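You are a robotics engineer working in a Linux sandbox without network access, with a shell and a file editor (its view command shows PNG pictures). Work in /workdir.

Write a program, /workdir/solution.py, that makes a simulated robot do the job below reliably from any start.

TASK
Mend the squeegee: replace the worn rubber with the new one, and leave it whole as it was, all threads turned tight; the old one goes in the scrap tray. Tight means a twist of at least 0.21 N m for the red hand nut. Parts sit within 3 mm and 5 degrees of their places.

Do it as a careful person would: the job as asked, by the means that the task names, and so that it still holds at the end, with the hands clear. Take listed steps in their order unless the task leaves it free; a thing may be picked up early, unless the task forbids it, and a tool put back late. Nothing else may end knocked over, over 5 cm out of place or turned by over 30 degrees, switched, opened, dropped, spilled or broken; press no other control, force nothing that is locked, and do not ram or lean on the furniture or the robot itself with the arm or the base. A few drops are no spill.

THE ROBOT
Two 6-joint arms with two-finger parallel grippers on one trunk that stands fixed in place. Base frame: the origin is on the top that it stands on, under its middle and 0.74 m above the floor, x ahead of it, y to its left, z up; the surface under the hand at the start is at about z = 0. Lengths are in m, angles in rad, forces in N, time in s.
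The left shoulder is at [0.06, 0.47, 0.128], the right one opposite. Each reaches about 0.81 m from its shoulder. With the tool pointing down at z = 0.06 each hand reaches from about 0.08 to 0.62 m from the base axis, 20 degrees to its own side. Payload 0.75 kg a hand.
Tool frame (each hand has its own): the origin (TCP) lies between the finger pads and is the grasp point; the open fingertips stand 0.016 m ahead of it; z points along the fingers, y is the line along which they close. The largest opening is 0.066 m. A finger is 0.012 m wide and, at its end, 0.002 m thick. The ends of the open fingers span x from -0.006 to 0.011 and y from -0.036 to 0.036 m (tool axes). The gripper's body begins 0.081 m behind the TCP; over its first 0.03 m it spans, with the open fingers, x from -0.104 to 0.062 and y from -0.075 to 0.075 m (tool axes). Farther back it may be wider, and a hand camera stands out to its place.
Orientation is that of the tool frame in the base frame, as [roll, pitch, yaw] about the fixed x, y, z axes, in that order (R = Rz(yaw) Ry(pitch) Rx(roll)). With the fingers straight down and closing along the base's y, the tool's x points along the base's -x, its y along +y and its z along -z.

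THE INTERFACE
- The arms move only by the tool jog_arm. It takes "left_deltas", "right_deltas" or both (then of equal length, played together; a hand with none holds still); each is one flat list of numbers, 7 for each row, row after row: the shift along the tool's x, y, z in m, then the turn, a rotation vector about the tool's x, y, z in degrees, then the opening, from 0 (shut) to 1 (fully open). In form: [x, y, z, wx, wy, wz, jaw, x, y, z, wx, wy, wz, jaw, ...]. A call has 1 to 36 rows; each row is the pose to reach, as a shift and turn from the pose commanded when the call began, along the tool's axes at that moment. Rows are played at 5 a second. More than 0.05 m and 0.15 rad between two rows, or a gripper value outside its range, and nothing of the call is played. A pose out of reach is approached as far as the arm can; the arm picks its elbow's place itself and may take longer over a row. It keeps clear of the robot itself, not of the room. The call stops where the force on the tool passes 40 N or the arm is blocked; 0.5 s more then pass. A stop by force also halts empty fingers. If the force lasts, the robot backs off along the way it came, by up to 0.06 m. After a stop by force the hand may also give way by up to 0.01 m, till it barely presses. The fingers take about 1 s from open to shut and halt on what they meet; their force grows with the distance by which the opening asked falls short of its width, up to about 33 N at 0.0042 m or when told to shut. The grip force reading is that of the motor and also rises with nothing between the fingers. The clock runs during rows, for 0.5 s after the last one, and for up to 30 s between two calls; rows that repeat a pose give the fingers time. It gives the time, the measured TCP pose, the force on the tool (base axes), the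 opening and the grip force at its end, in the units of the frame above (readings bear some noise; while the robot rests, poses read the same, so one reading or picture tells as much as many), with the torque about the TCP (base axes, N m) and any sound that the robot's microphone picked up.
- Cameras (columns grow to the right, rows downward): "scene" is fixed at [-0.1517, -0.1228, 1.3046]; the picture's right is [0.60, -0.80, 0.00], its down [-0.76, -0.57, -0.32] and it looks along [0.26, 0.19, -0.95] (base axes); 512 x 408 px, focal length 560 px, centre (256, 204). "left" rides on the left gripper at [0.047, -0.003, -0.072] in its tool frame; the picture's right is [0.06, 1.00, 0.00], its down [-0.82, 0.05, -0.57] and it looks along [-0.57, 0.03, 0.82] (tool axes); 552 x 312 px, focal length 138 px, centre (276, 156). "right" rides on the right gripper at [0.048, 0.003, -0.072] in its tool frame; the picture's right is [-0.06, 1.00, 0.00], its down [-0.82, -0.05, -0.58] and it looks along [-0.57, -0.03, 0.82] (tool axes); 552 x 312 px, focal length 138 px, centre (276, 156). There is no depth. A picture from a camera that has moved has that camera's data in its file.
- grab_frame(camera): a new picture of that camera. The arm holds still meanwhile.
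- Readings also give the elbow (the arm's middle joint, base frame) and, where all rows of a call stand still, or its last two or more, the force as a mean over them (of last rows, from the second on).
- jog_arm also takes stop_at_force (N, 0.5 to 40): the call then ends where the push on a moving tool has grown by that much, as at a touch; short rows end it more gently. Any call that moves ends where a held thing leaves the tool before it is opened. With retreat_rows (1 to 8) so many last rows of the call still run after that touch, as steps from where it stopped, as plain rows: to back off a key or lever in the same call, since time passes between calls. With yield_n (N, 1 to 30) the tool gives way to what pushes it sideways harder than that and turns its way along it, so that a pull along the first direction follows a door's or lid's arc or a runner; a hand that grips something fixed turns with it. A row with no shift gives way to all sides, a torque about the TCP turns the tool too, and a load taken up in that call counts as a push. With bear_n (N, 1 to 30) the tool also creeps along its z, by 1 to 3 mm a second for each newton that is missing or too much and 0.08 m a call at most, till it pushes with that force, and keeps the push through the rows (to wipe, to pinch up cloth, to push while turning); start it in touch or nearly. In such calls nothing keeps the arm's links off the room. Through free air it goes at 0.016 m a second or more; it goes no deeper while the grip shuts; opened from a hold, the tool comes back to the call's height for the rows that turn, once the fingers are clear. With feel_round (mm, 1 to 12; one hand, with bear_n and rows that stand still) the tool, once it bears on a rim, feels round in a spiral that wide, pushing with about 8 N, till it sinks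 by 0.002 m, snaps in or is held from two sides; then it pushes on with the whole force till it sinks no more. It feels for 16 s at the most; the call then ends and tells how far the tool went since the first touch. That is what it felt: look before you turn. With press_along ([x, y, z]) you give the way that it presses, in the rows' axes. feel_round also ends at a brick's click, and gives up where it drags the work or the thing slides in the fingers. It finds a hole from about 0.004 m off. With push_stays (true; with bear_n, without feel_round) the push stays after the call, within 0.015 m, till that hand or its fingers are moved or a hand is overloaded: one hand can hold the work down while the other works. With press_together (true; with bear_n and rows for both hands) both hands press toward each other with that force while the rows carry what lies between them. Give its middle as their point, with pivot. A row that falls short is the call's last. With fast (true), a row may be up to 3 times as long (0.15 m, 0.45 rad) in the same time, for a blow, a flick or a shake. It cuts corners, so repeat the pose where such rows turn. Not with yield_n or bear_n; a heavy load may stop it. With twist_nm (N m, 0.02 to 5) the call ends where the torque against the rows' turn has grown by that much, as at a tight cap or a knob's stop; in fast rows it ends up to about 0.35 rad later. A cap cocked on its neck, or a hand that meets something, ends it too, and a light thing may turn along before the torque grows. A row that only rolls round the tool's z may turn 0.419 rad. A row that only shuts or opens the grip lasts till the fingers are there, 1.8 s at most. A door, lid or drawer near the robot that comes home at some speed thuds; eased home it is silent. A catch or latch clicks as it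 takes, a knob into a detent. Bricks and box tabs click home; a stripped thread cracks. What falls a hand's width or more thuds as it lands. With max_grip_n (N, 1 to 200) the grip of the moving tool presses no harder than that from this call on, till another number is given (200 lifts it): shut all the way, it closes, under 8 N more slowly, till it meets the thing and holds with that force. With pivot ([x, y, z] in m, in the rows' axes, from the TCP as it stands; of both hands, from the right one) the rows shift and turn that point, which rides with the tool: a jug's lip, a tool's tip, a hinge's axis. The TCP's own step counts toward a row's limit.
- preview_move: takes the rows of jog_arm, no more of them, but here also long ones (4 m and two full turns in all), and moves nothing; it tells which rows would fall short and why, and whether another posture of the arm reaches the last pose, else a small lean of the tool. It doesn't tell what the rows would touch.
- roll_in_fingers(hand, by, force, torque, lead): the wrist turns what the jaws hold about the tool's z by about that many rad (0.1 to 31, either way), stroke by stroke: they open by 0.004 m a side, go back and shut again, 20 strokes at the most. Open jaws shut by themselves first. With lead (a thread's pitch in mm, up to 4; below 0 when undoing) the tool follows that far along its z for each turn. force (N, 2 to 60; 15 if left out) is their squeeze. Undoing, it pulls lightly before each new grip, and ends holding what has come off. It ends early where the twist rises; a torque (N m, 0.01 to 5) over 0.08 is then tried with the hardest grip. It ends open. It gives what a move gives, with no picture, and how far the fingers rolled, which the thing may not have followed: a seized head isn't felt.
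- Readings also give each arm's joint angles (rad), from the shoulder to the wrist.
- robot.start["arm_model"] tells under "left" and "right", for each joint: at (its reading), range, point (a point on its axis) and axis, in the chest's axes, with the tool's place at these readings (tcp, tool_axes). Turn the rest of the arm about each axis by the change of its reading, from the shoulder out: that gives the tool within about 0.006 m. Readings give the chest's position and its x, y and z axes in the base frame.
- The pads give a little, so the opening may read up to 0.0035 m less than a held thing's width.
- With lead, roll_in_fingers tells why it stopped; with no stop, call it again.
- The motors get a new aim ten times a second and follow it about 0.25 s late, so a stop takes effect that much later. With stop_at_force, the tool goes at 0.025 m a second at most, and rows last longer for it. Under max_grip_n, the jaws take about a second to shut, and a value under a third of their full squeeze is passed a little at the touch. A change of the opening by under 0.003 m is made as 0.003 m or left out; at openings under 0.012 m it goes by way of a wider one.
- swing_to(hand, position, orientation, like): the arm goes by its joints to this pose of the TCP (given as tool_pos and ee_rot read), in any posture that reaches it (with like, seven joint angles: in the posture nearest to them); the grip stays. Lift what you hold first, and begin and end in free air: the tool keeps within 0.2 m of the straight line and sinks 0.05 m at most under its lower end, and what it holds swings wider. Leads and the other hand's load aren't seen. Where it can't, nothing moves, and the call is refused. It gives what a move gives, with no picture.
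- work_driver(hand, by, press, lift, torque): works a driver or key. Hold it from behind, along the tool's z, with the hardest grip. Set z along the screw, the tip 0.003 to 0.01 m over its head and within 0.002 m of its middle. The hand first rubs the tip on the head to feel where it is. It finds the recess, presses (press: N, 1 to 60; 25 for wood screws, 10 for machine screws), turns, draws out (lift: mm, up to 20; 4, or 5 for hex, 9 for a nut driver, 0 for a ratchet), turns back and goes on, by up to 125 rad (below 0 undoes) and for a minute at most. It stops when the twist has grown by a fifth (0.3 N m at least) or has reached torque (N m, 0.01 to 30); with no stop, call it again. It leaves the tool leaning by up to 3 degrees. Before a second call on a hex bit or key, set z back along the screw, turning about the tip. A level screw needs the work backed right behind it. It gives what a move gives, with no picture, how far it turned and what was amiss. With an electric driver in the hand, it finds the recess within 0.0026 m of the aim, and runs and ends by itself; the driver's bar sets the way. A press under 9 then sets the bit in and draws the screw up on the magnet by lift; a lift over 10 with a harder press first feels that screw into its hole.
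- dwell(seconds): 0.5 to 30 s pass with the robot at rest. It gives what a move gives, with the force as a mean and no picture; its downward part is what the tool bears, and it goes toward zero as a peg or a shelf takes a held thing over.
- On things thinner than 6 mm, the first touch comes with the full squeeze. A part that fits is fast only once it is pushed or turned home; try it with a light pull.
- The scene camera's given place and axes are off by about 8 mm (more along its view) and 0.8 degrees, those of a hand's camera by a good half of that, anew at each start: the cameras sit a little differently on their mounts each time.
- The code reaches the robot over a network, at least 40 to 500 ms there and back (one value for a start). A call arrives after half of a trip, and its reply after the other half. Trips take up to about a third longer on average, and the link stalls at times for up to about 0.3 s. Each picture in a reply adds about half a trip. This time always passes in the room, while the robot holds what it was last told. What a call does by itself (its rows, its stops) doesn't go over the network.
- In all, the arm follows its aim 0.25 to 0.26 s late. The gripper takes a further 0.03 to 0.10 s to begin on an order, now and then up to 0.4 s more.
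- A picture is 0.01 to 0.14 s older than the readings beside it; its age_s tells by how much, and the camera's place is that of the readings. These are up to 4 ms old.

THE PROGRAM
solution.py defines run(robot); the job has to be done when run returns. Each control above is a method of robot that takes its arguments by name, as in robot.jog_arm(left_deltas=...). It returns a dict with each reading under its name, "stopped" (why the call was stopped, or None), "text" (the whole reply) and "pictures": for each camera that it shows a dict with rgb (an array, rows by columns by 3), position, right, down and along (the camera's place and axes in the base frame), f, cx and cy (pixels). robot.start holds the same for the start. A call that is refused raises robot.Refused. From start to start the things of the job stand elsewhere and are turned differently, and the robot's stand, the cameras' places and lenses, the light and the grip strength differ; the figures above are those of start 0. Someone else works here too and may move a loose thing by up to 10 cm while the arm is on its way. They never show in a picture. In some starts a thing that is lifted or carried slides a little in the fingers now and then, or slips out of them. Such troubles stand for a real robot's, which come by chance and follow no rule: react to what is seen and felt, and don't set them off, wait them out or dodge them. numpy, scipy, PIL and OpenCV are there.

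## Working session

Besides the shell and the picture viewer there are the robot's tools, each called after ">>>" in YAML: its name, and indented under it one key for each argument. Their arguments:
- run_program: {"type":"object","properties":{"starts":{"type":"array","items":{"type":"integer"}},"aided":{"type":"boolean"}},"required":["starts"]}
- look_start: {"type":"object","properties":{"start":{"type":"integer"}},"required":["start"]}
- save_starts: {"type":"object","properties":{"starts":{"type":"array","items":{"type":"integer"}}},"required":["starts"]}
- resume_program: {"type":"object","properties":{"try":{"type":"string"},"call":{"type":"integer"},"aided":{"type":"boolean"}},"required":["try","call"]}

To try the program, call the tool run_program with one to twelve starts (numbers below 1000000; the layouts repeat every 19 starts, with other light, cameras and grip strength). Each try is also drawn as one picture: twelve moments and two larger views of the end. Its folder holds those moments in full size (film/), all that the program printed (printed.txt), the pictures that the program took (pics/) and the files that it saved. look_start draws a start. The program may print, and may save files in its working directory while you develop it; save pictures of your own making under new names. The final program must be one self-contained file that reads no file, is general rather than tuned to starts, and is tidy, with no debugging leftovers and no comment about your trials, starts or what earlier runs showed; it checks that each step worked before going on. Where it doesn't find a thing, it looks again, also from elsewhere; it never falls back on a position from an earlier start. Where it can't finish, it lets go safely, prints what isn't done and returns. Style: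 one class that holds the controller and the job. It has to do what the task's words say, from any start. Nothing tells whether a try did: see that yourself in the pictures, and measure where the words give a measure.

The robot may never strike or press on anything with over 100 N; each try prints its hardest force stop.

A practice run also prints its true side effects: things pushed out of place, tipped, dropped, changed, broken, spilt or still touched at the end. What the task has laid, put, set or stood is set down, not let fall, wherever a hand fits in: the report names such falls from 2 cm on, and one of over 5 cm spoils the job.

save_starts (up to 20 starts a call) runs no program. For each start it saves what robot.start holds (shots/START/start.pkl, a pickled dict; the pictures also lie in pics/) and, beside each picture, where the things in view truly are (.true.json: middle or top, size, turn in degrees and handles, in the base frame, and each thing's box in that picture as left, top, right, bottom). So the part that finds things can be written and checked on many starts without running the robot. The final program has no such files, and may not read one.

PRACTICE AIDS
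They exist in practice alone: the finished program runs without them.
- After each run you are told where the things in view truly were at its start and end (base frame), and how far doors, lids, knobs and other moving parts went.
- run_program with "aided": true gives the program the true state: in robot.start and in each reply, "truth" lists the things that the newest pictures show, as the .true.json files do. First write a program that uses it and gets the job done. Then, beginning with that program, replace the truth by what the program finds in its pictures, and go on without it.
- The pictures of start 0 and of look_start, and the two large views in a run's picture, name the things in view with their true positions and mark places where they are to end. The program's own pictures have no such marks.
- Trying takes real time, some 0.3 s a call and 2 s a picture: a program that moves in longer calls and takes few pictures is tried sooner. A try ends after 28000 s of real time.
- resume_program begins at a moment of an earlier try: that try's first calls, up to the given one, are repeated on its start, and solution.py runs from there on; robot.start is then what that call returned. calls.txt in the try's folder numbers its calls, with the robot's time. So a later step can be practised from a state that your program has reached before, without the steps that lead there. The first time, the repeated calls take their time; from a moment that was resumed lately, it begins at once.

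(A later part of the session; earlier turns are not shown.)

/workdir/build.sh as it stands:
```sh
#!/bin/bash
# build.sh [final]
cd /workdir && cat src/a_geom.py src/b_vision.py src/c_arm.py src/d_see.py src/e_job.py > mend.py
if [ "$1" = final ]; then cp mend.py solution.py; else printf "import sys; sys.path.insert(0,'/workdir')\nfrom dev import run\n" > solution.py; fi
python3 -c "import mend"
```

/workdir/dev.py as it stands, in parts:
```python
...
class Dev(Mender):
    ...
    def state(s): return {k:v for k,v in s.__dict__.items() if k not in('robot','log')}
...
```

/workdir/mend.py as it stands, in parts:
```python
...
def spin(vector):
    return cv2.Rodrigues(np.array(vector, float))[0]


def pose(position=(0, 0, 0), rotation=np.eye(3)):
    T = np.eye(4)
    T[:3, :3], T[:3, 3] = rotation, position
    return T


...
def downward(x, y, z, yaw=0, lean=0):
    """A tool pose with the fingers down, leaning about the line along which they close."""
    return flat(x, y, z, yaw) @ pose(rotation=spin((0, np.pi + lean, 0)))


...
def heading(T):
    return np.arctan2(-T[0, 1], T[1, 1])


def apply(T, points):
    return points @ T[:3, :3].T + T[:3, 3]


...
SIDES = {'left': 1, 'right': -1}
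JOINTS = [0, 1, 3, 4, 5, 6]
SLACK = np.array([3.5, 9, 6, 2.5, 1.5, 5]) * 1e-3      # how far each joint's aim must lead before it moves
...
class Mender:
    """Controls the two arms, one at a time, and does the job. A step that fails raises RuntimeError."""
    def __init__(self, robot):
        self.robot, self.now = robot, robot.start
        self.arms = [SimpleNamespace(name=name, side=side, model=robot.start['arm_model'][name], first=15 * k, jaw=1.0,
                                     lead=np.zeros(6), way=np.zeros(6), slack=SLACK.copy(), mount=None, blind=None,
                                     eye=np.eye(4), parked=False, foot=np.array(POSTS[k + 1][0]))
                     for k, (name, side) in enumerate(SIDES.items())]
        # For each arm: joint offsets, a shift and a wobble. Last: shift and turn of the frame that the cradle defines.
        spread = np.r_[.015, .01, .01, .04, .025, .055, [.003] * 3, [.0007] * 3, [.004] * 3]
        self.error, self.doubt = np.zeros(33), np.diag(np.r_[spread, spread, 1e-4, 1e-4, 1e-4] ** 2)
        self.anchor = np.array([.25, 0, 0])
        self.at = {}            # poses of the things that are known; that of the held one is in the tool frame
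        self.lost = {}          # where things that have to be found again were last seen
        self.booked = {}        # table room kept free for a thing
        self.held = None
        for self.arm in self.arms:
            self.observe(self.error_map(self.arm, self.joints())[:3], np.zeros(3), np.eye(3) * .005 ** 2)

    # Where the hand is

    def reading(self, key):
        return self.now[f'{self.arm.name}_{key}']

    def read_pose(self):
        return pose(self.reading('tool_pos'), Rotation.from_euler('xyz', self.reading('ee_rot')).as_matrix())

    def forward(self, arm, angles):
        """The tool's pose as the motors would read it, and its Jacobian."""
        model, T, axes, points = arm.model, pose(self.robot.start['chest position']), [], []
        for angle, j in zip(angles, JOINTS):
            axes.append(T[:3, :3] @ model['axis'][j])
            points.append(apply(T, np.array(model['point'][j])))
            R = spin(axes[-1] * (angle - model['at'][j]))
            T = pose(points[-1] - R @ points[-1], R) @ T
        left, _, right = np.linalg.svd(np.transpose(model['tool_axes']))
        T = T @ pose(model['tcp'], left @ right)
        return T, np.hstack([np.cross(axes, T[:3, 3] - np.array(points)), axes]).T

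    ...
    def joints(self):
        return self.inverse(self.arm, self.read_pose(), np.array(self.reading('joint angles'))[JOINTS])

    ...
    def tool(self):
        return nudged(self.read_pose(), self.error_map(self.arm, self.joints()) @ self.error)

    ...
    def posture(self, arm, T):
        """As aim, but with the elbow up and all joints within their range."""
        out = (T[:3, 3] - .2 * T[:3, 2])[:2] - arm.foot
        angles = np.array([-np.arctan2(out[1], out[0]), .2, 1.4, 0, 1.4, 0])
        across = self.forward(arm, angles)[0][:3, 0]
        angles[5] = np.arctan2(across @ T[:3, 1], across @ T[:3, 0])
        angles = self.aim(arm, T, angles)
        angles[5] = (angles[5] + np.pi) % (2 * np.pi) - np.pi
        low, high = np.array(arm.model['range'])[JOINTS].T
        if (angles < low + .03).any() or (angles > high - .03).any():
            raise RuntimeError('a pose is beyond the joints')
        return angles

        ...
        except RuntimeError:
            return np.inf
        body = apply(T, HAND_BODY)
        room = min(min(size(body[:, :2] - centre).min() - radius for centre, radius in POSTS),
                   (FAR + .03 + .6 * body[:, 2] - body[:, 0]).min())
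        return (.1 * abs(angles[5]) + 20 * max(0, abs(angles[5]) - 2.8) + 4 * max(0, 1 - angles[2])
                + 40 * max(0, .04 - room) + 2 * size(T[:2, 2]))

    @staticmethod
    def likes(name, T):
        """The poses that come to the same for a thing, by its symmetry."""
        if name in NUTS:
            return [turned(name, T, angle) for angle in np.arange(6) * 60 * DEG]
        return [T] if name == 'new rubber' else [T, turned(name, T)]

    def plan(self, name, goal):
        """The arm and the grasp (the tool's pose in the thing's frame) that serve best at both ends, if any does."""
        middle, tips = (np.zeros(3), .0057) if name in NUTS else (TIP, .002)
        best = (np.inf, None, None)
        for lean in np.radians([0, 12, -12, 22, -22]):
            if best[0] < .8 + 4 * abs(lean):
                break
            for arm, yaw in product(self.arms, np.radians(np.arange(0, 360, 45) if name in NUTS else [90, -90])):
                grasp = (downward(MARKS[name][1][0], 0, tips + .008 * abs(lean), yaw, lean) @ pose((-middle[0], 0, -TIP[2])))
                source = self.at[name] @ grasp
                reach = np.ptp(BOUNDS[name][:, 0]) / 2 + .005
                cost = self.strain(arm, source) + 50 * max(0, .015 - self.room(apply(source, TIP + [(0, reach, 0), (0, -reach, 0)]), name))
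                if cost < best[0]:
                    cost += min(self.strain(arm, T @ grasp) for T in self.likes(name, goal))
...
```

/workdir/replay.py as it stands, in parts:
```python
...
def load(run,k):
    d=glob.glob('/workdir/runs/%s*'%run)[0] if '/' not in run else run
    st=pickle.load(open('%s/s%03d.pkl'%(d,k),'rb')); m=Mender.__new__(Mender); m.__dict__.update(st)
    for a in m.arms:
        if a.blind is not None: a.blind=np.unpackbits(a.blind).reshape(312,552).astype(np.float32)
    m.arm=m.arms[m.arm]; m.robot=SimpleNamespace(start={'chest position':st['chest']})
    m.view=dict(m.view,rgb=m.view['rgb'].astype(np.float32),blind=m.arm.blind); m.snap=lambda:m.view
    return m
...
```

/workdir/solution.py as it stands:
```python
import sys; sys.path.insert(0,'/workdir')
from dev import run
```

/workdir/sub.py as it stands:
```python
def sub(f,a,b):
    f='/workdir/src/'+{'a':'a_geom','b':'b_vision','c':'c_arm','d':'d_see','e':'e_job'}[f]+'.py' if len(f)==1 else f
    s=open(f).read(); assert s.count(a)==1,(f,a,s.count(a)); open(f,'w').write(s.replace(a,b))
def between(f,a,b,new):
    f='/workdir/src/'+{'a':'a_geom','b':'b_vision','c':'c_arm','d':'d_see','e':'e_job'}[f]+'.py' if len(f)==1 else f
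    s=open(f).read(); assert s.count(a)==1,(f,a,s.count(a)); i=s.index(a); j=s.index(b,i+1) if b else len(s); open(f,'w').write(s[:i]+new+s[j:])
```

```bash
cd /workdir && sed -n '/STEP put_on left nut/,$p' runs/019_start0/dev.txt | grep -v "see_nut" | cut -c1-170; echo; sed -n '1,/STEP take_off left/p' runs/019_start1/dev.txt | cut -c1-170;  sed -n '/STEP take_off right/,/FAIL/p' runs/019_start1/dev.txt | cut -c1-170 | head -70
```

```text
#495 t=809 STEP put_on left nut
  #498 v091.1 l identify [-0.1  0.   0.6] [ 0.2 -0.1 -0.1] crade 0.89/0.80 hande 0.89/0.87 right 0.83/0.80 trayy 0.90/0.86 new r 0.81/0.75 clamr 0.80/0.78 leftt 0.90/0.89
  AT left nut [ 60.  259.7   8. ] -120.0 ('true', [0.061, 0.255, 0.008], -54.0, 0)
  plan left nut ('left', np.float64(90.0), np.float64(-0.0))
  #501 v092.1 l still_there [-0.6 -0.3 -0.4] [-0.2  0.2  0.1] crade 0.95/0.92 hande 0.87/0.86 trayy 0.94/0.80 new r 0.86/0.60 clamr 0.93/0.67 leftt 0.90/0.89
  #504 v093.1 l still_there [-0.  -0.1  0.1] [ 0.1  0.1 -0.1] crade 0.94/0.88 hande 0.88/0.88 trayy 0.68/0.00 new r 0.77/0.40 clamr 0.92/0.60 leftt 0.91/0.90
  #509 sink left -1.3 [-0.  -0.3 -1.3] [ 0.1  0.1 -0.1] [-1.3, 5.5, -0.6]
  #510 v094.1 l pick [ 0.1  0.1 -0.1] [-0.1  0.1  0. ] crade 0.94/0.88 hande 0.64/0.25 trayy 0.61/0.00 new r 0.72/0.38 clamr 0.85/0.60 leftt 0.88/0.81
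  #514 v095.1 l pick [-0.  -0.  -0.1] [-0.   0.1 -0. ] crade 0.90/0.71 hande 0.62/0.25 trayy 0.71/0.00 new r 0.63/0.29 clamr 0.84/0.60 leftt 0.92/0.88
  #517 v096.1 l check_grasp [-0.1 -0.  -0.7] [ 0.   0.1 -0.1] crade 0.96/0.95 hande 0.92/0.90 trayy 0.00/0.00 new r 0.86/0.85 clamr 0.93/0.82 leftt 0.91/0.88
  #520 v097.1 l check_grasp [-0.3 -0.1  0. ] [0. 0. 0.] crade 0.96/0.95 hande 0.96/0.96 trayy 0.00/0.00 new r 0.87/0.86 clamr 0.94/0.78 leftt 0.92/0.86
  #529 sink left -0.1 [-0.3  0.7 -0.1] [ 0.1  0.  -0. ] [-2.1, 2.7, 14.7]
    height 7.1 -0.11
  #540 sink left 0.0 [0. 0. 0.] [0. 0. 0.] [-0.4, 2.0, 7.3]
    height 6.3 -0.07
  #551 sink left -0.1 [ 0.1 -0.  -0.1] [-0.1 -0.2 -0. ] [-0.9, 0.1, 8.2]
    height 5.4 -0.07
    height 4.4 -0.11
    height 3.2 -0.14
    height 2.1 -0.14
    height 0.9 -0.07
  #593 STOP stopped in row 5 (left hand): the torque grew by the amount asked; the commanded pose is now the measured one
  #595 TIGHTEN drag 0.12 twist 0.43 last 0.43 steps 2
    height 0.1 0.15
  #599 v106.1 l put_on [ 0.3  0.2 -0. ] [0.1 0.  0. ] crade 0.93/0.92 hande 0.94/0.93 new r 0.89/0.85 clamr 0.93/0.75 leftt 0.94/0.93
  AT left nut [229.6 158.3  49.1] -180.0 ('true', [0.231, 0.155, 0.049], -129.0, 0)
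#599 t=1011 STEP put_on right nut
  #603 v107.1 r identify [-0.9 -0.3 -0.3] [-0.1  0.2 -0. ] crade 0.91/0.83 hande 0.81/0.73 trayy 0.42/0.39 new r 0.67/0.66 clamr 0.81/0.67 leftt 0.83/0.80 right 0.90/0.89
  AT right nut [139.8 -61.1   8. ] -180.0 ('true', [0.141, -0.064, 0.008], -109.0, 0)
  plan right nut ('left', np.float64(90.0), np.float64(-0.0))
  #607 v108.1 l still_there [-0.3 -0.5  0.4] [ 0. -0. -0.] crade 0.96/0.94 hande 0.80/0.72 new r 0.80/0.77 clamr 0.71/0.60 right 0.90/0.89
  #610 v109.1 l still_there [-0.5 -0.5  0.1] [-0.   0.1  0. ] crade 0.93/0.92 hande 0.29/0.00 new r 0.85/0.71 clamr 0.86/0.82 right 0.89/0.84
  #615 sink left -0.2 [ 0.2 -0.1 -0.2] [-0.  0. -0.] [0.6, -1.9, 3.1]
  #616 v110.1 l pick [-0.2 -0.4  0.4] [-0.   0.   0.1] crade 0.93/0.92 new r 0.80/0.67 clamr 0.58/0.50 right 0.91/0.87
  #618 v111.1 l pick [-0.  -0.2  0.2] [-0.  0.  0.] crade 0.95/0.93 new r 0.65/0.65 clamr 0.80/0.60 right 0.90/0.81
  #621 v112.1 l check_grasp [-0.2 -0.1 -0.1] [ 0.  0. -0.] crade 0.93/0.82 hande 0.96/0.00 trayy 0.00/0.00 new r 0.89/0.00 clamr 0.90/0.33 right 0.91/0.86
  #626 v113.1 l check_grasp [-0.  -0.1 -0.2] [ 0.  0. -0.] crade 0.93/0.78 hande 0.95/0.00 trayy 0.00/0.00 new r 0.90/0.50 clamr 0.88/0.73 right 0.89/0.79
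  #626 v113.2 l check_grasp [-0.  -0.1 -0.2] [ 0.  0. -0.] crade 0.93/0.78 hande 0.95/0.00 trayy 0.00/0.00 new r 0.90/0.50 clamr 0.88/0.73 right 0.89/0.79
  #633 sink left 0.0 [-0.   0.6  0. ] [ 0.1  0.  -0.1] [-5.1, 14.0, 9.7]
    height 7.2 -0.1
  #644 sink left 0.0 [-0. -0.  0.] [ 0.  -0.1  0.1] [0.1, 1.4, 7.0]
    height 6.7 -0.11
  #656 sink left -0.1 [ 0.1 -0.  -0.1] [-0.1 -0.  -0. ] [2.1, -4.4, 10.0]
    height 5.7 -0.07
  #672 sink left -0.1 [ 0.1 -0.  -0.1] [-0.1 -0.  -0. ] [-0.6, 4.5, 7.5]
    height 4.6 -0.11
    height 3.7 -0.05
    height 2.6 -0.05
    height 1.8 -0.16
  #710 STOP stopped in row 5 (left hand): the torque grew by the amount asked; the commanded pose is now the measured one
  #711 TIGHTEN drag 0.11 twist 0.38 last 0.38 steps 1
    height 0.2 0.06
  #715 v122.1 l put_on [ 0.1  0.1 -0. ] [0. 0. 0.] crade 0.94/0.87 hande 0.96/0.71 new r 0.91/0.75 clamr 0.92/0.00 right 0.93/0.93
  AT right nut [229.5  47.7  49.1] 179.0 ('true', [0.231, 0.044, 0.049], -125.0, 0)
#715 t=1227 STEP withdraw
The squeegee is mended.

#0 t=0 STEP survey
mount True [ 47.5  -7.2 -72.1]
  #8 v001.1 l find_squeegee [10.3 -1.8 -2. ] [ 0.5  2.  -1.9] crade 0.96/0.95 hande 0.94/0.82 wornr 0.81/0.57 clamr 0.86/0.67 leftt 0.89/0.87 right 0.87/0.83
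  #8 v001.2 l find_squeegee [ 2.4 -3.3 -2. ] [ 0.9  0.1 -1.7] crade 0.53/0.43 hande 0.90/0.62 wornr 0.03/0.00
  #10 v002.1 l find_squeegee [ 2.2 -1.6 -0.1] [ 0.2  0.3 -0. ] crade 0.96/0.96 hande 0.95/0.92 wornr 0.88/0.80 clamr 0.90/0.71 leftt 0.89/0.87 right 0.85/0.85
  #12 v003.1 l find_squeegee [ 0.7 -0.3 -0. ] [ 0.   0.1 -0.1] crade 0.96/0.95 hande 0.95/0.90 wornr 0.89/0.89 clamr 0.87/0.75 leftt 0.92/0.90 right 0.89/0.83
  #14 v004.1 l find_squeegee [-0.6 -0.3 -0.2] [0.1 0.1 0. ] crade 0.96/0.96 hande 0.93/0.91 wornr 0.92/0.80 clamr 0.87/0.75 leftt 0.83/0.82 right 0.86/0.81
mount True [ 48.   -1.1 -74.9]
  #23 v005.1 r find_squeegee [ 0.1 -1.1 -1.6] [ 0.6  0.2 -2.5] crade 0.95/0.94 hande 0.96/0.92 wornr 0.92/0.67 clamr 0.92/0.80 leftt 0.89/0.88 right 0.86/0.84
  #23 v005.2 r find_squeegee [-2.9 -3.5 -2.6] [-1.4  0.6  5.7] crade 0.09/0.05 hande 0.07/0.06 wornr 0.21/0.00 clamr 0.12/0.10 leftt 0.08/0.05 right 0.22/0.06
  #25 v006.1 r find_squeegee [ 0.3  0.1 -0.4] [ 0.1 -0.1  0.1] crade 0.95/0.91 hande 0.97/0.94 wornr 0.90/0.00 clamr 0.92/0.75 leftt 0.88/0.86 right 0.93/0.92
  #27 v007.1 r find_squeegee [-0.6 -0.2 -0.4] [-0.1 -0.1  0.1] crade 0.95/0.92 hande 0.96/0.86 wornr 0.94/0.78 clamr 0.94/0.88 leftt 0.89/0.86 right 0.92/0.92
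  #29 v008.1 r find_squeegee [ 0.4  0.1 -0. ] [ 0.1 -0.1  0.1] crade 0.96/0.96 hande 0.96/0.94 wornr 0.88/0.83 clamr 0.96/0.92 leftt 0.92/0.91 right 0.92/0.91
#29 t=56 STEP make_room
  #33 t=67 FAIL ['make_room', 'find', 'find', 'lookout', 'travel', 'step', 'send', 'jog_arm', 'call', '_answer']
TROUBLE make room : row 1 steps farther than a row can; nothing moved
#33 t=67 STEP make_room
  #35 v010.1 l identify [-10.5   1.8   0. ] [ 0.2 -0.1 -0. ] crade 0.78/0.64 hande 0.85/0.71 wornr 0.79/0.67 clamr 0.62/0.60 leftt 0.62/0.33 right 0.60/0.00 new r 0.63/0.
  #35 v010.2 l identify [-10.5   1.8   0. ] [ 0.2 -0.1 -0. ] crade 0.78/0.64 hande 0.85/0.71 wornr 0.79/0.67 clamr 0.62/0.60 leftt 0.62/0.33 right 0.60/0.00 new r 0.57/0.
  #37 v011.1 l identify [-5.6  1.4 -0.3] [ 0.1 -0.   0.1] crade 0.93/0.92 hande 0.90/0.75 wornr 0.83/0.67 clamr 0.78/0.71 leftt 0.80/0.80 right 0.71/0.60 new r 0.90/0.78
  #37 v011.2 l identify [-5.6  1.4 -0.3] [ 0.1 -0.   0.1] crade 0.93/0.92 hande 0.90/0.75 wornr 0.83/0.67 clamr 0.78/0.71 leftt 0.80/0.80 right 0.71/0.60 new r 0.90/0.78
  AT new rubber [ 165.2 -295.     4.5] 56.0 ('true', [0.157, -0.292, 0.005], -34.0, 0)
  #39 v012.1 l identify [-0.  -0.1  0.5] [0.1 0.1 0.1] crade 0.91/0.88 hande 0.90/0.75 wornr 0.83/0.67 clamr 0.76/0.71 leftt 0.76/0.71 right 0.73/0.60 new r 0.90/0.80 tra
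  AT tray [235.7 223.2  15. ] 8.0 ('true', [0.243, 0.225, 0.015], -84.0, 0)
#39 t=80 STEP take_off left nut
#128 t=240 STEP take_off right nut
  #133 v031.1 r see_nut [ 0.5 -0.3 -0.7] [ 0.3 -0.2 -0.1] crade 0.94/0.85 hande 0.96/0.71 wornr 0.87/0.75 clamr 0.92/0.33 right 0.92/0.90 new r 0.89/0.86
    height 0.0 0.12
  #137 sink left 0.4 [0.2 1.1 0.4] [0.2 0.1 0.4] [0.7, 2.4, 3.7]
  #138 v032.1 r see_nut [-0.2 -0.2 -0.2] [-0.1 -0.1  0.1] crade 0.93/0.83 hande 0.95/0.67 wornr 0.86/0.75 clamr 0.93/0.85 right 0.95/0.94 new r 0.92/0.86
    height -0.0 -0.05
  #141 v033.1 r see_nut [ 0.2 -0.1 -0. ] [-0.   0.   0.1] crade 0.92/0.80 hande 0.95/0.60 wornr 0.84/0.33 clamr 0.92/0.85 right 0.93/0.90 new r 0.90/0.86
    height -0.1 -0.15
  #144 v034.1 r see_nut [-0.3 -0.4 -0.3] [ 0.  -0.1 -0. ] crade 0.91/0.33 hande 0.95/0.33 wornr 0.87/0.71 clamr 0.93/0.82 right 0.93/0.91 new r 0.92/0.80
    height -0.1 1.33
  #151 v035.1 r see_nut [-0.  -0.   0.1] [ 0.  -0.1  0. ] crade 0.92/0.33 hande 0.95/0.67 wornr 0.90/0.71 clamr 0.91/0.71 right 0.92/0.90 new r 0.90/0.00
    height -0.2 1.47
  #154 v036.1 r see_nut [-0.2  0.1 -0.3] [-0. -0.  0.] crade 0.92/0.50 hande 0.94/0.25 wornr 0.88/0.71 clamr 0.93/0.82 right 0.93/0.91 new r 0.95/0.80
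    height -0.2 1.37
  #164 v037.1 r see_nut [ 0.2  0.3 -0. ] [-0. -0. -0.] crade 0.92/0.33 hande 0.95/0.67 wornr 0.90/0.71 clamr 0.91/0.71 right 0.90/0.84 new r 0.90/0.00
    height -0.1 1.45
  #167 v038.1 r see_nut [-0.  -0.   0.1] [-0. -0. -0.] crade 0.92/0.33 hande 0.95/0.60 wornr 0.89/0.71 clamr 0.93/0.82 right 0.92/0.88 new r 0.95/0.80
    height -0.3 1.39
  #177 v039.1 r see_nut [ 0.1 -0.  -0.2] [-0.  0. -0.] crade 0.92/0.33 hande 0.95/0.67 wornr 0.90/0.71 clamr 0.91/0.71 right 0.92/0.90 new r 0.91/0.50
    height -0.3 1.3
  #180 v040.1 r see_nut [-0.1  0.1  0. ] [ 0. -0.  0.] crade 0.92/0.50 hande 0.95/0.60 wornr 0.91/0.67 clamr 0.92/0.80 right 0.90/0.86 new r 0.95/0.80
    height -0.5 1.4
  #190 v041.1 r see_nut [-0.   0.1  0. ] [-0. -0.  0.] crade 0.91/0.33 hande 0.95/0.60 wornr 0.90/0.67 clamr 0.91/0.67 right 0.90/0.84 new r 0.92/0.50
    height -0.2 1.41
  #193 v042.1 r see_nut [ 0.   0.  -0.1] [-0.  -0.  -0.1] crade 0.92/0.33 hande 0.95/0.33 wornr 0.88/0.67 clamr 0.92/0.80 right 0.91/0.90 new r 0.95/0.80
    height -0.2 1.44
  #203 v043.1 r see_nut [-0.   0.2 -0. ] [ 0.  0. -0.] crade 0.92/0.33 hande 0.95/0.67 wornr 0.88/0.67 clamr 0.91/0.71 right 0.92/0.90 new r 0.91/0.50
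    height -0.2 1.42
  #206 v044.1 r see_nut [ 0.1 -0.   0. ] [-0.1 -0.   0. ] crade 0.92/0.50 hande 0.95/0.50 wornr 0.91/0.67 clamr 0.92/0.80 right 0.91/0.87 new r 0.95/0.80
    height -0.3 1.42
  #216 v045.1 r see_nut [-0.1  0.  -0. ] [ 0. -0. -0.] crade 0.91/0.33 hande 0.95/0.71 wornr 0.88/0.75 clamr 0.91/0.71 right 0.92/0.90 new r 0.92/0.50
    height -0.1 1.57
  #219 v046.1 r see_nut [-0.2 -0.   0.1] [-0.1  0.  -0. ] crade 0.91/0.33 hande 0.95/0.50 wornr 0.88/0.75 clamr 0.92/0.80 right 0.89/0.82 new r 0.95/0.80
    height -0.2 1.39
  #229 v047.1 r see_nut [-0.   0.   0.1] [ 0. -0. -0.] crade 0.91/0.33 hande 0.95/0.71 wornr 0.88/0.75 clamr 0.91/0.71 right 0.90/0.85 new r 0.92/0.50
    height -0.1 1.39
  #232 v048.1 r see_nut [-0.1  0.1 -0.2] [ 0.  0. -0.] crade 0.91/0.33 hande 0.95/0.50 wornr 0.88/0.75 clamr 0.92/0.82 right 0.90/0.88 new r 0.95/0.80
    height -0.2 1.29
  #242 v049.1 r see_nut [-0.   0.   0.1] [-0. -0. -0.] crade 0.92/0.33 hande 0.95/0.67 wornr 0.90/0.71 clamr 0.91/0.71 right 0.90/0.84 new r 0.92/0.50
    height -0.1 1.51
  #245 v050.1 r see_nut [ 0.3 -0.1 -0. ] [-0. -0. -0.] crade 0.92/0.50 hande 0.95/0.60 wornr 0.91/0.71 clamr 0.92/0.82 right 0.93/0.90 new r 0.95/0.80
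    height -0.1 1.5
  #255 v051.1 r see_nut [-0.1 -0.2  0. ] [0.  0.  0.1] crade 0.91/0.33 hande 0.94/0.50 wornr 0.90/0.62 clamr 0.89/0.67 right 0.92/0.90 new r 0.91/0.50
    height -0.1 1.31
  #258 v052.1 r see_nut [ 0.   0.1 -0.1] [-0. -0. -0.] crade 0.91/0.33 hande 0.94/0.33 wornr 0.84/0.75 clamr 0.92/0.83 right 0.89/0.81 new r 0.95/0.80
    height -0.2 1.53
  #268 v053.1 r see_nut [0.1 0.1 0. ] [-0.  0.  0.] crade 0.92/0.33 hande 0.94/0.67 wornr 0.88/0.67 clamr 0.91/0.71 right 0.92/0.90 new r 0.91/0.33
    height -0.1 1.5
  #271 v054.1 r see_nut [-0.2  0.  -0. ] [-0.  0. -0.] crade 0.92/0.33 hande 0.95/0.33 wornr 0.88/0.67 clamr 0.92/0.82 right 0.94/0.94 new r 0.95/0.80
    height -0.1 1.51
  #280 v055.1 r see_nut [0.1 0.  0.2] [-0.  0. -0.] crade 0.92/0.33 hande 0.95/0.75 wornr 0.90/0.75 clamr 0.91/0.71 right 0.92/0.90 new r 0.92/0.50
    height -0.1 1.42
  #283 v056.1 r see_nut [ 0.1  0.  -0.1] [-0.1  0.   0.1] crade 0.92/0.33 hande 0.95/0.67 wornr 0.86/0.67 clamr 0.92/0.80 right 0.90/0.84 new r 0.95/0.80
    height -0.1 1.54
  #293 v057.1 r see_nut [-0.1  0.3  0.3] [ 0.1 -0.1 -0. ] crade 0.92/0.33 hande 0.94/0.60 wornr 0.86/0.71 clamr 0.91/0.71 right 0.92/0.89 new r 0.90/0.00
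    height -0.0 1.52
  #296 v058.1 r see_nut [ 0.3 -0.1 -0.1] [-0.   0.  -0.1] crade 0.92/0.33 hande 0.95/0.50 wornr 0.86/0.71 clamr 0.93/0.82 right 0.91/0.87 new r 0.95/0.80
    height -0.0 1.55
  #306 v059.1 r see_nut [-0.   0.1 -0.2] [0.  0.1 0. ] crade 0.92/0.33 hande 0.94/0.71 wornr 0.90/0.67 clamr 0.91/0.71 right 0.89/0.85 new r 0.91/0.50
    height 0.1 1.38
  #306 t=462 FAIL ['take_off', 'unscrew']
#308 t=466 STEP take_off right nut
  #313 v060.1 r see_nut [ 0.2  0.1 -0. ] [-0.  0. -0.] crade 0.94/0.83 hande 0.92/0.60 wornr 0.92/0.71 clamr 0.93/0.50 right 0.92/0.90 new r 0.95/0.85
    height -0.1 0.08
  #317 sink left -1.1 [ 0.5  0.3 -1.1] [ 0.1 -0.1 -0.3] [0.7, 1.4, 3.0]
  #318 v061.1 r see_nut [-0.1 -0.2 -0.3] [ 0.  0. -0.] crade 0.92/0.67 hande 0.95/0.50 wornr 0.90/0.75 clamr 0.93/0.82 right 0.93/0.91 new r 0.95/0.85
    height 0.1 0.04
  #325 v062.1 r see_nut [-0.1 -0.   0.2] [-0.  -0.   0.1] crade 0.92/0.33 hande 0.95/0.00 wornr 0.86/0.75 clamr 0.91/0.78 right 0.91/0.86 new r 0.93/0.67
    height -0.0 -0.11
  #328 v063.1 r see_nut [0.2 0.1 0.1] [-0.1  0.1 -0. ] crade 0.92/0.33 hande 0.94/0.50 wornr 0.87/0.67 clamr 0.92/0.82 right 0.93/0.90 new r 0.95/0.80
```

View /workdir/runs/019_start0/film.png

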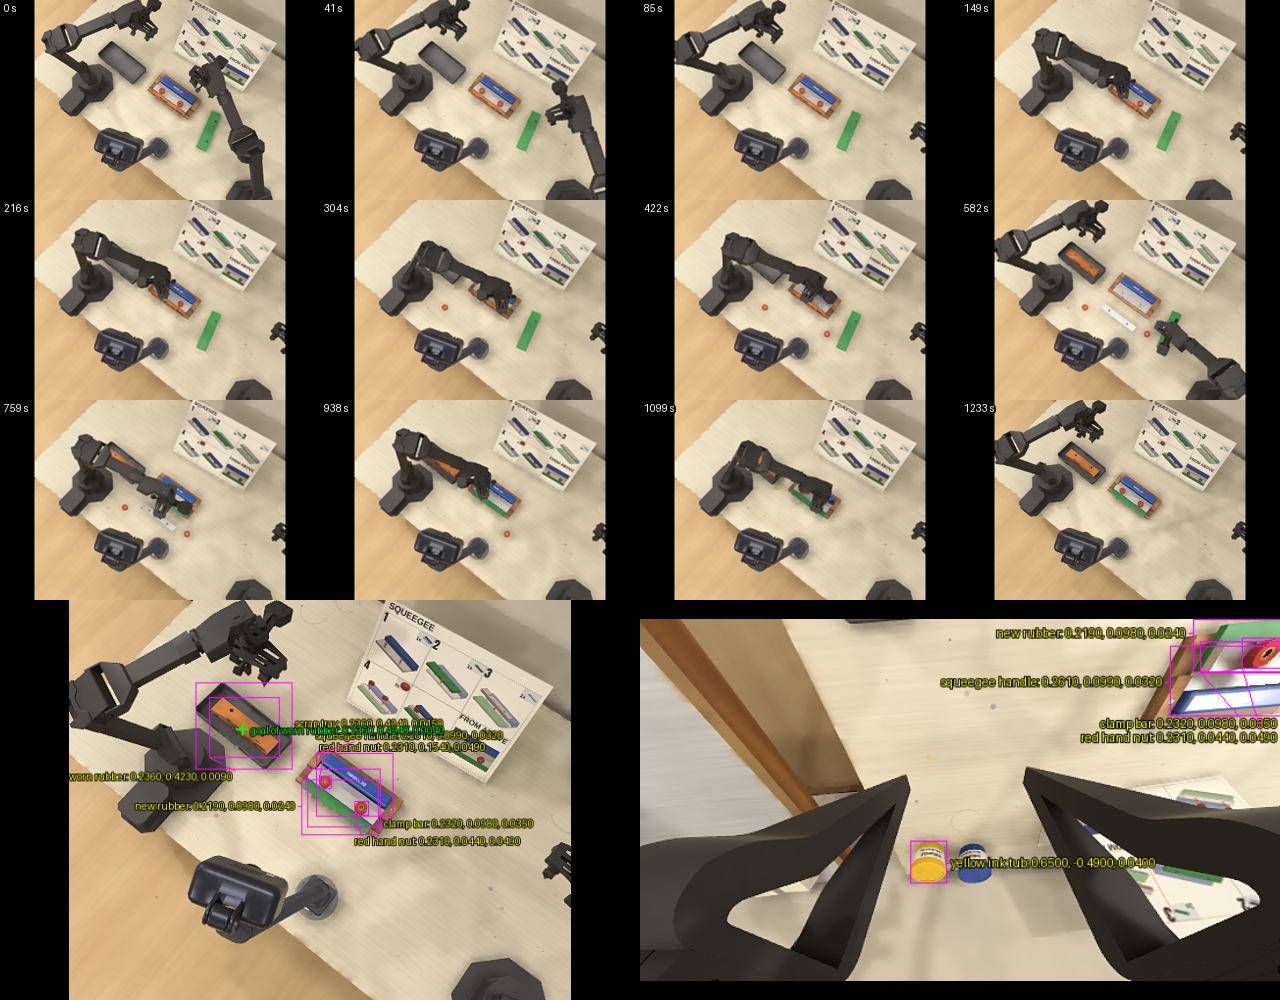

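```bash
cd /workdir && python3 - <<'EOF'
import sys; sys.path.insert(0,'/workdir')
from replay import *
np.set_printoptions(precision=3)
for k in list(range(13,18))+list(range(31,40))+[60,61,62,63]:
    m=load('019_start1',k); print(k,m.n,m.arm.name,m.reading('joint angles'),m.reading('width'),m.reading('moment'),m.reading('ft_force'),m.arm.lead,np.degrees(heading(m.tool())).round())
print(m.arm.model['range'])
EOF
sed -n '135,152p' runs/019_start1/calls.txt | cut -c1-250; python3 replay.py 1.3 2 019_start1:32 019_start1:33 019_start1:34 019_start1:35
```

```text
13 43 left [1.239, 0.545, 0.0, 1.241, -0.038, 1.316, -2.894] 0.043 [0.1, 0.01, 0.09] [1.4, -3.3, 1.9] [ 0.004  0.009 -0.006  0.008 -0.002 -0.004] 123.0
14 50 left [1.243, 0.559, 0.0, 1.318, -0.026, 1.244, -2.897] 0.043 [0.02, 0.0, 0.09] [-0.6, 0.2, 2.4] [-0.006  0.014  0.003  0.003 -0.007 -0.008] 123.0
15 56 left [1.241, 0.559, 0.0, 1.314, -0.03, 1.227, 2.887] 0.0286 [-0.25, -0.2, -0.16] [-2.5, 7.7, 0.1] [-0.004  0.015 -0.004  0.003 -0.001  0.004] 94.0
16 59 left [1.239, 0.56, 0.0, 1.314, -0.028, 1.232, -2.894] 0.0437 [0.13, 0.03, 0.06] [-1.3, 0.3, 0.4] [-0.004  0.015 -0.004  0.003 -0.001 -0.004] 123.0
17 62 left [1.239, 0.559, 0.0, 1.311, -0.026, 1.241, 2.889] 0.0288 [-0.02, -0.13, -0.08] [-1.1, 0.7, 0.9] [-0.004  0.015 -0.004  0.003 -0.001  0.004] 95.0
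31 133 right [1.138, 0.246, 0.0, 1.73, -0.03, 1.18, 2.726] 0.043 [-0.12, -0.03, 0.12] [-1.5, -4.4, -0.5] [ 0.004  0.009 -0.006  0.006 -0.002 -0.005] -95.0
32 138 right [1.136, 0.276, 0.0, 1.775, -0.012, 1.1, 2.71] 0.043 [-0.12, 0.0, -0.05] [0.7, 2.4, 3.7] [ 0.007  0.01   0.01   0.004 -0.005 -0.009] -95.0
33 141 right [1.136, 0.276, 0.0, 1.78, -0.012, 1.094, 2.529] 0.0286 [0.02, 0.08, -0.15] [1.8, 1.0, 4.4] [ 0.007  0.01   0.01   0.004 -0.005  0.005] -84.0
34 144 right [1.138, 0.276, 0.0, 1.782, -0.007, 1.091, 2.995] 0.0434 [-0.12, -0.03, 1.33] [4.4, 2.7, 2.2] [ 0.007  0.01   0.01   0.004 -0.005 -0.005] -111.0
35 151 right [1.136, 0.274, 0.0, 1.78, -0.016, 1.093, 2.995] 0.0286 [-0.28, -0.07, 1.47] [5.5, 3.0, 4.8] [ 0.008  0.009  0.006 -0.004 -0.    -0.005] -111.0
36 154 right [1.136, 0.272, 0.0, 1.78, -0.01, 1.093, 2.995] 0.0437 [0.07, -0.09, 1.37] [0.6, -3.3, 0.7] [ 0.008  0.009  0.006 -0.004 -0.    -0.005] -111.0
37 164 right [1.136, 0.272, 0.0, 1.78, -0.012, 1.093, 2.995] 0.0286 [-0.28, -0.28, 1.45] [6.5, 5.6, -0.6] [ 0.003 -0.008  0.006 -0.001  0.    -0.005] -111.0
38 167 right [1.134, 0.271, 0.0, 1.782, -0.007, 1.094, 2.995] 0.0434 [0.03, -0.02, 1.39] [1.0, -2.1, 0.2] [ 0.003 -0.008  0.006 -0.001  0.    -0.005] -111.0
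39 177 right [1.133, 0.271, 0.0, 1.784, -0.003, 1.089, 2.995] 0.0286 [-0.27, -0.26, 1.3] [4.1, 6.2, 0.3] [-0.003 -0.008  0.005 -0.003 -0.    -0.005] -111.0
60 313 right [1.134, 0.237, 0.0, 1.731, -0.009, 1.173, 2.876] 0.0434 [-0.05, 0.08, 0.08] [-0.1, -1.8, 0.9] [ 0.009  0.012 -0.002 -0.002  0.002 -0.008] -105.0
61 318 right [1.138, 0.271, 0.0, 1.791, -0.016, 1.084, 2.89] 0.0434 [-0.08, 0.09, 0.04] [0.7, 1.4, 3.0] [-0.004  0.011  0.013 -0.002 -0.005 -0.001] -105.0
62 325 right [1.136, 0.272, 0.0, 1.78, -0.01, 1.091, 2.883] 0.0288 [-0.05, -0.03, -0.11] [-3.0, -3.0, 2.3] [ 0.004  0.009 -0.008 -0.002  0.001  0.007] -105.0
63 328 right [1.136, 0.272, 0.0, 1.78, -0.007, 1.091, 2.995] 0.0437 [0.06, -0.1, 1.41] [-1.2, -8.4, -0.6] [ 0.004  0.009 -0.008 -0.002  0.001 -0.007] -111.0
[[-3.05433, 3.05433], [-1.81514, 1.22173], [0.0, 0.0], [0.03491, 3.10669], [-3.05433, 3.05433], [-1.8326, 2.19911], [-3.05433, 3.05433]]
135 257.1 s jog_arm
136 258.3 s jog_arm
137 258.6 s grab_frame
138 260.9 s jog_arm
139 262.1 s jog_arm
140 262.4 s grab_frame
141 264.7 s jog_arm
142 265.9 s jog_arm
143 266.2 s grab_frame
144 268.0 s jog_arm
145 269.3 s jog_arm
146 270.5 s jog_arm
147 271.7 s jog_arm
148 273.3 s jog_arm
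149 274.3 s jog_arm
150 274.8 s grab_frame
151 277.2 s jog_arm
152 278.2 s jog_arm
019_start1:32 138 {'cradle': (0.93, 0.83), 'handle': (0.95, 0.67), 'worn rubber': (0.86, 0.75), 'clamp bar': (0.93, 0.85), 'right nut': (0.95, 0.94), 'new rubber': (0.92, 0.86)}
019_start1:33 141 {'cradle': (0.92, 0.8), 'handle': (0.95, 0.6), 'worn rubber': (0.84, 0.33), 'clamp bar': (0.92, 0.85), 'right nut': (0.93, 0.9), 'new rubber': (0.9, 0.86)}
019_start1:34 144 {'cradle': (0.91, 0.33), 'handle': (0.95, 0.33), 'worn rubber': (0.87, 0.71), 'clamp bar': (0.93, 0.82), 'right nut': (0.93, 0.91), 'new rubber': (0.92, 0.8)}
019_start1:35 151 {'cradle': (0.92, 0.33), 'handle': (0.95, 0.67), 'worn rubber': (0.9, 0.71), 'clamp bar': (0.91, 0.71), 'right nut': (0.93, 0.9), 'new rubber': (0.9, 0.0)}
```

View /workdir/tmp/v.png

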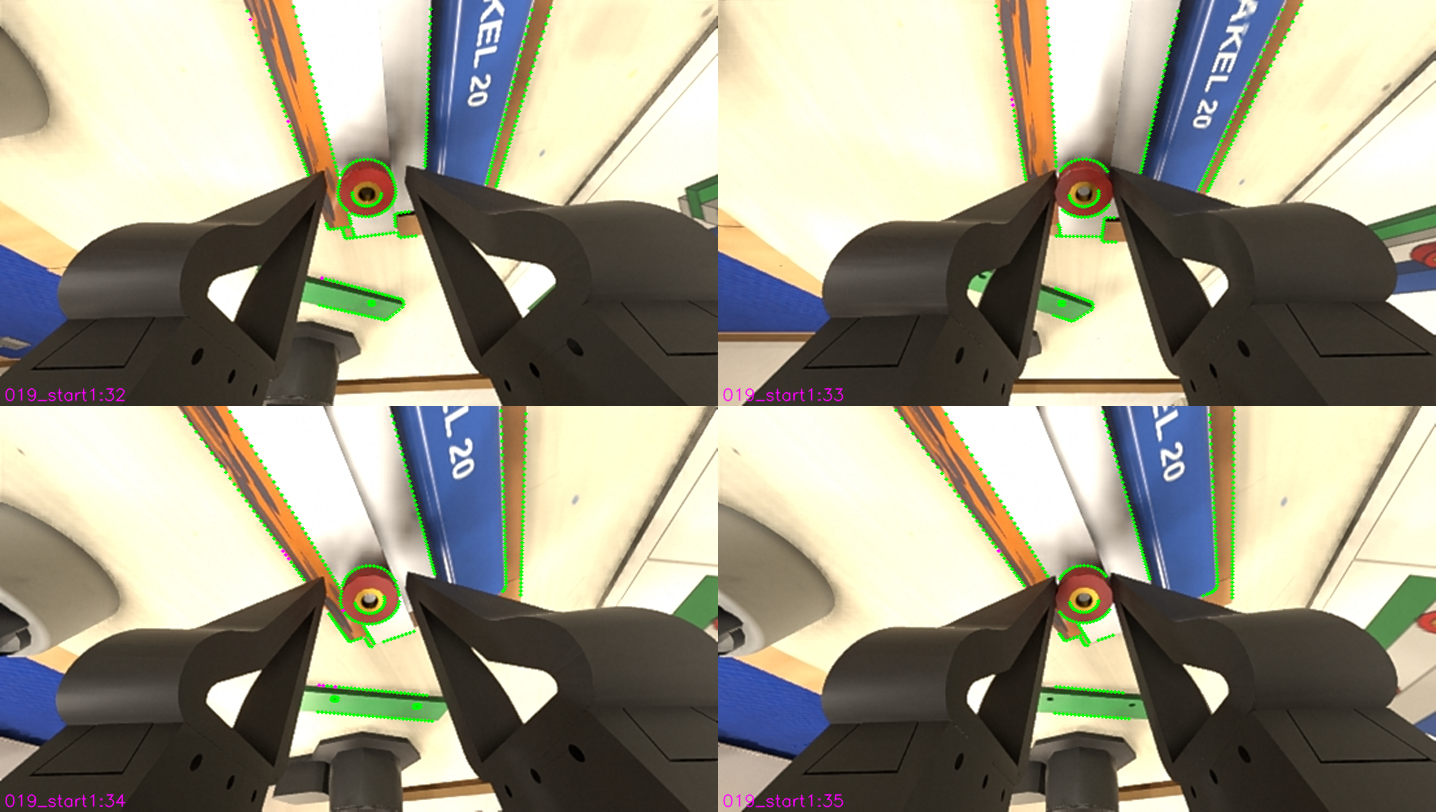

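```bash
cd /workdir && python3 - <<'EOF'
import pickle,numpy as np
np.set_printoptions(precision=3,suppress=True,linewidth=200)
s=pickle.load(open('shots/0/start.pkl','rb'))
for a in('left','right'):
    m=s['arm_model'][a]; print(a); print(np.c_[m['at'],m['range'],m['axis'],m['point']]); print(m['tcp'],np.array(m['tool_axes']))
EOF
```

```text
left
[[ 0.474 -3.054  3.054  0.     0.    -1.     0.06   0.47  -0.048]
 [-0.224 -1.815  1.222  0.456  0.89   0.     0.06   0.47   0.   ]
 [ 0.     0.     0.     0.     0.     0.     0.06   0.47   0.   ]
 [ 1.691  0.035  3.107  0.456  0.89   0.     0.052  0.474  0.306]
 [-0.    -3.054  3.054 -0.885  0.454 -0.103  0.229  0.383  0.326]
 [ 1.692 -1.833  2.199  0.456  0.89   0.     0.318  0.338  0.337]
 [ 0.469 -3.054  3.054  0.015 -0.008  1.     0.316  0.339  0.232]]
[0.3149, 0.3394, 0.137] [[-1.     0.004  0.015]
 [ 0.004  1.     0.008]
 [-0.015  0.008 -1.   ]]
right
[[ 1.109 -3.054  3.054  0.     0.     1.     0.06  -0.47  -0.048]
 [ 0.658 -1.815  1.222 -0.895  0.445  0.     0.06  -0.47   0.   ]
 [ 0.     0.     0.     0.     0.     0.     0.06  -0.47   0.   ]
 [ 0.597  0.035  3.107 -0.895  0.445  0.     0.163 -0.264  0.201]
 [ 0.002 -3.054  3.054  0.423  0.851  0.311  0.247 -0.093  0.263]
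 [ 1.911 -1.833  2.199 -0.896  0.445  0.002  0.29  -0.008  0.294]
 [ 1.102 -3.054  3.054 -0.012 -0.021 -1.     0.288 -0.01   0.189]]
[0.2873, -0.0124, 0.0945] [[-1.    -0.007  0.012]
 [-0.007  1.    -0.021]
 [-0.012 -0.021 -1.   ]]
```

```bash
cd /workdir && cat > tmp/e4.py <<'EOF'
import sys; sys.path.insert(0,'/workdir')
from sub import *
between('c',"        self.arms = [SimpleNamespace(name=name","        # For each arm: joint","""        self.arms = [self.new_arm(name, side, robot.start) for name, side in SIDES.items()]
""")
sub('c',"    # Where the hand is\n","""    @staticmethod
    def new_arm(name, side, start):
        \"\"\"An arm's model and state. The right arm's joints are counted the way of the left one's.\"\"\"
        model, sense = start['arm_model'][name], np.array([side, 1, 1, side, 1, side])
        zero, axes, points, limits = (np.array(model[key])[JOINTS] for key in ('at', 'axis', 'point', 'range'))
        tool = pose(model['tcp'], Rotation.from_matrix(np.transpose(model['tool_axes'])).as_matrix())
        return SimpleNamespace(name=name, side=side, sense=sense, zero=sense * zero, axes=sense[:, None] * axes,
                               points=points, limits=limits, tool=tool, chest=pose(start['chest position']),
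                               foot=points[0, :2], first=15 * (side < 0), jaw=1.0, lead=np.zeros(6), way=np.zeros(6),
                               slack=SLACK.copy(), mount=None, blind=None, eye=np.eye(4), parked=False)

    # Where the hand is
""")
between('c',"    def forward(self, arm, angles):","        return T, np.hstack",'''    @staticmethod
    def forward(arm, angles):
        """The tool's pose as the motors would read it, and its Jacobian."""
        T, axes, points = arm.chest, [], []
        for angle, axis, point in zip(angles - arm.zero, arm.axes, arm.points):
            axes.append(T[:3, :3] @ axis)
            points.append(apply(T, point))
            R = spin(axes[-1] * angle)
            T = pose(points[-1] - R @ points[-1], R) @ T
        T = T @ arm.tool
''')
sub('c',"np.array(self.reading('joint angles'))[JOINTS])","self.arm.sense * np.array(self.reading('joint angles'))[JOINTS])")
sub('c',"""        low, high = np.array(arm.model['range'])[JOINTS].T
        if (angles < low + .03).any() or (angles > high - .03).any():""","""        if (angles < arm.limits[:, 0] + .03).any() or (angles > arm.limits[:, 1] - .03).any():""")
EOF
python3 tmp/e4.py && ./build.sh && python3 - <<'EOF'
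import sys,pickle; sys.path.insert(0,'/workdir')
from mend import *
np.set_printoptions(precision=3,suppress=True,linewidth=200)
s=pickle.load(open('shots/0/start.pkl','rb'))
m=Mender(SimpleNamespace(start=s))
for m.arm in m.arms:
    print(m.joints(), m.posture(m.arm,m.read_pose()), m.arm.foot)
    for y in (.07,.25,.43):
        out=np.array([.27,y*m.arm.side]); print(m.posture(m.arm,downward(*out,.27,-m.arm.side*np.pi/2)))
EOF
```

```text
[ 0.474 -0.223  1.69  -0.001  1.691  0.47 ] [ 0.474 -0.223  1.69  -0.001  1.691  0.47 ] [0.06 0.47]
[ 1.087  0.369  0.919 -0.     1.854 -0.485]
[ 0.809 -0.175  1.625 -0.001  1.692 -0.763]
[ 0.189 -0.468  1.881 -0.001  1.729 -1.383]
[-1.109  0.657  0.597 -0.002  1.911 -1.101] [-1.109  0.657  0.597 -0.002  1.911 -1.101] [ 0.06 -0.47]
[-1.087  0.369  0.92   0.     1.854  0.484]
[-0.809 -0.175  1.625  0.001  1.692  0.763]
[-0.189 -0.469  1.881  0.001  1.729  1.383]
```

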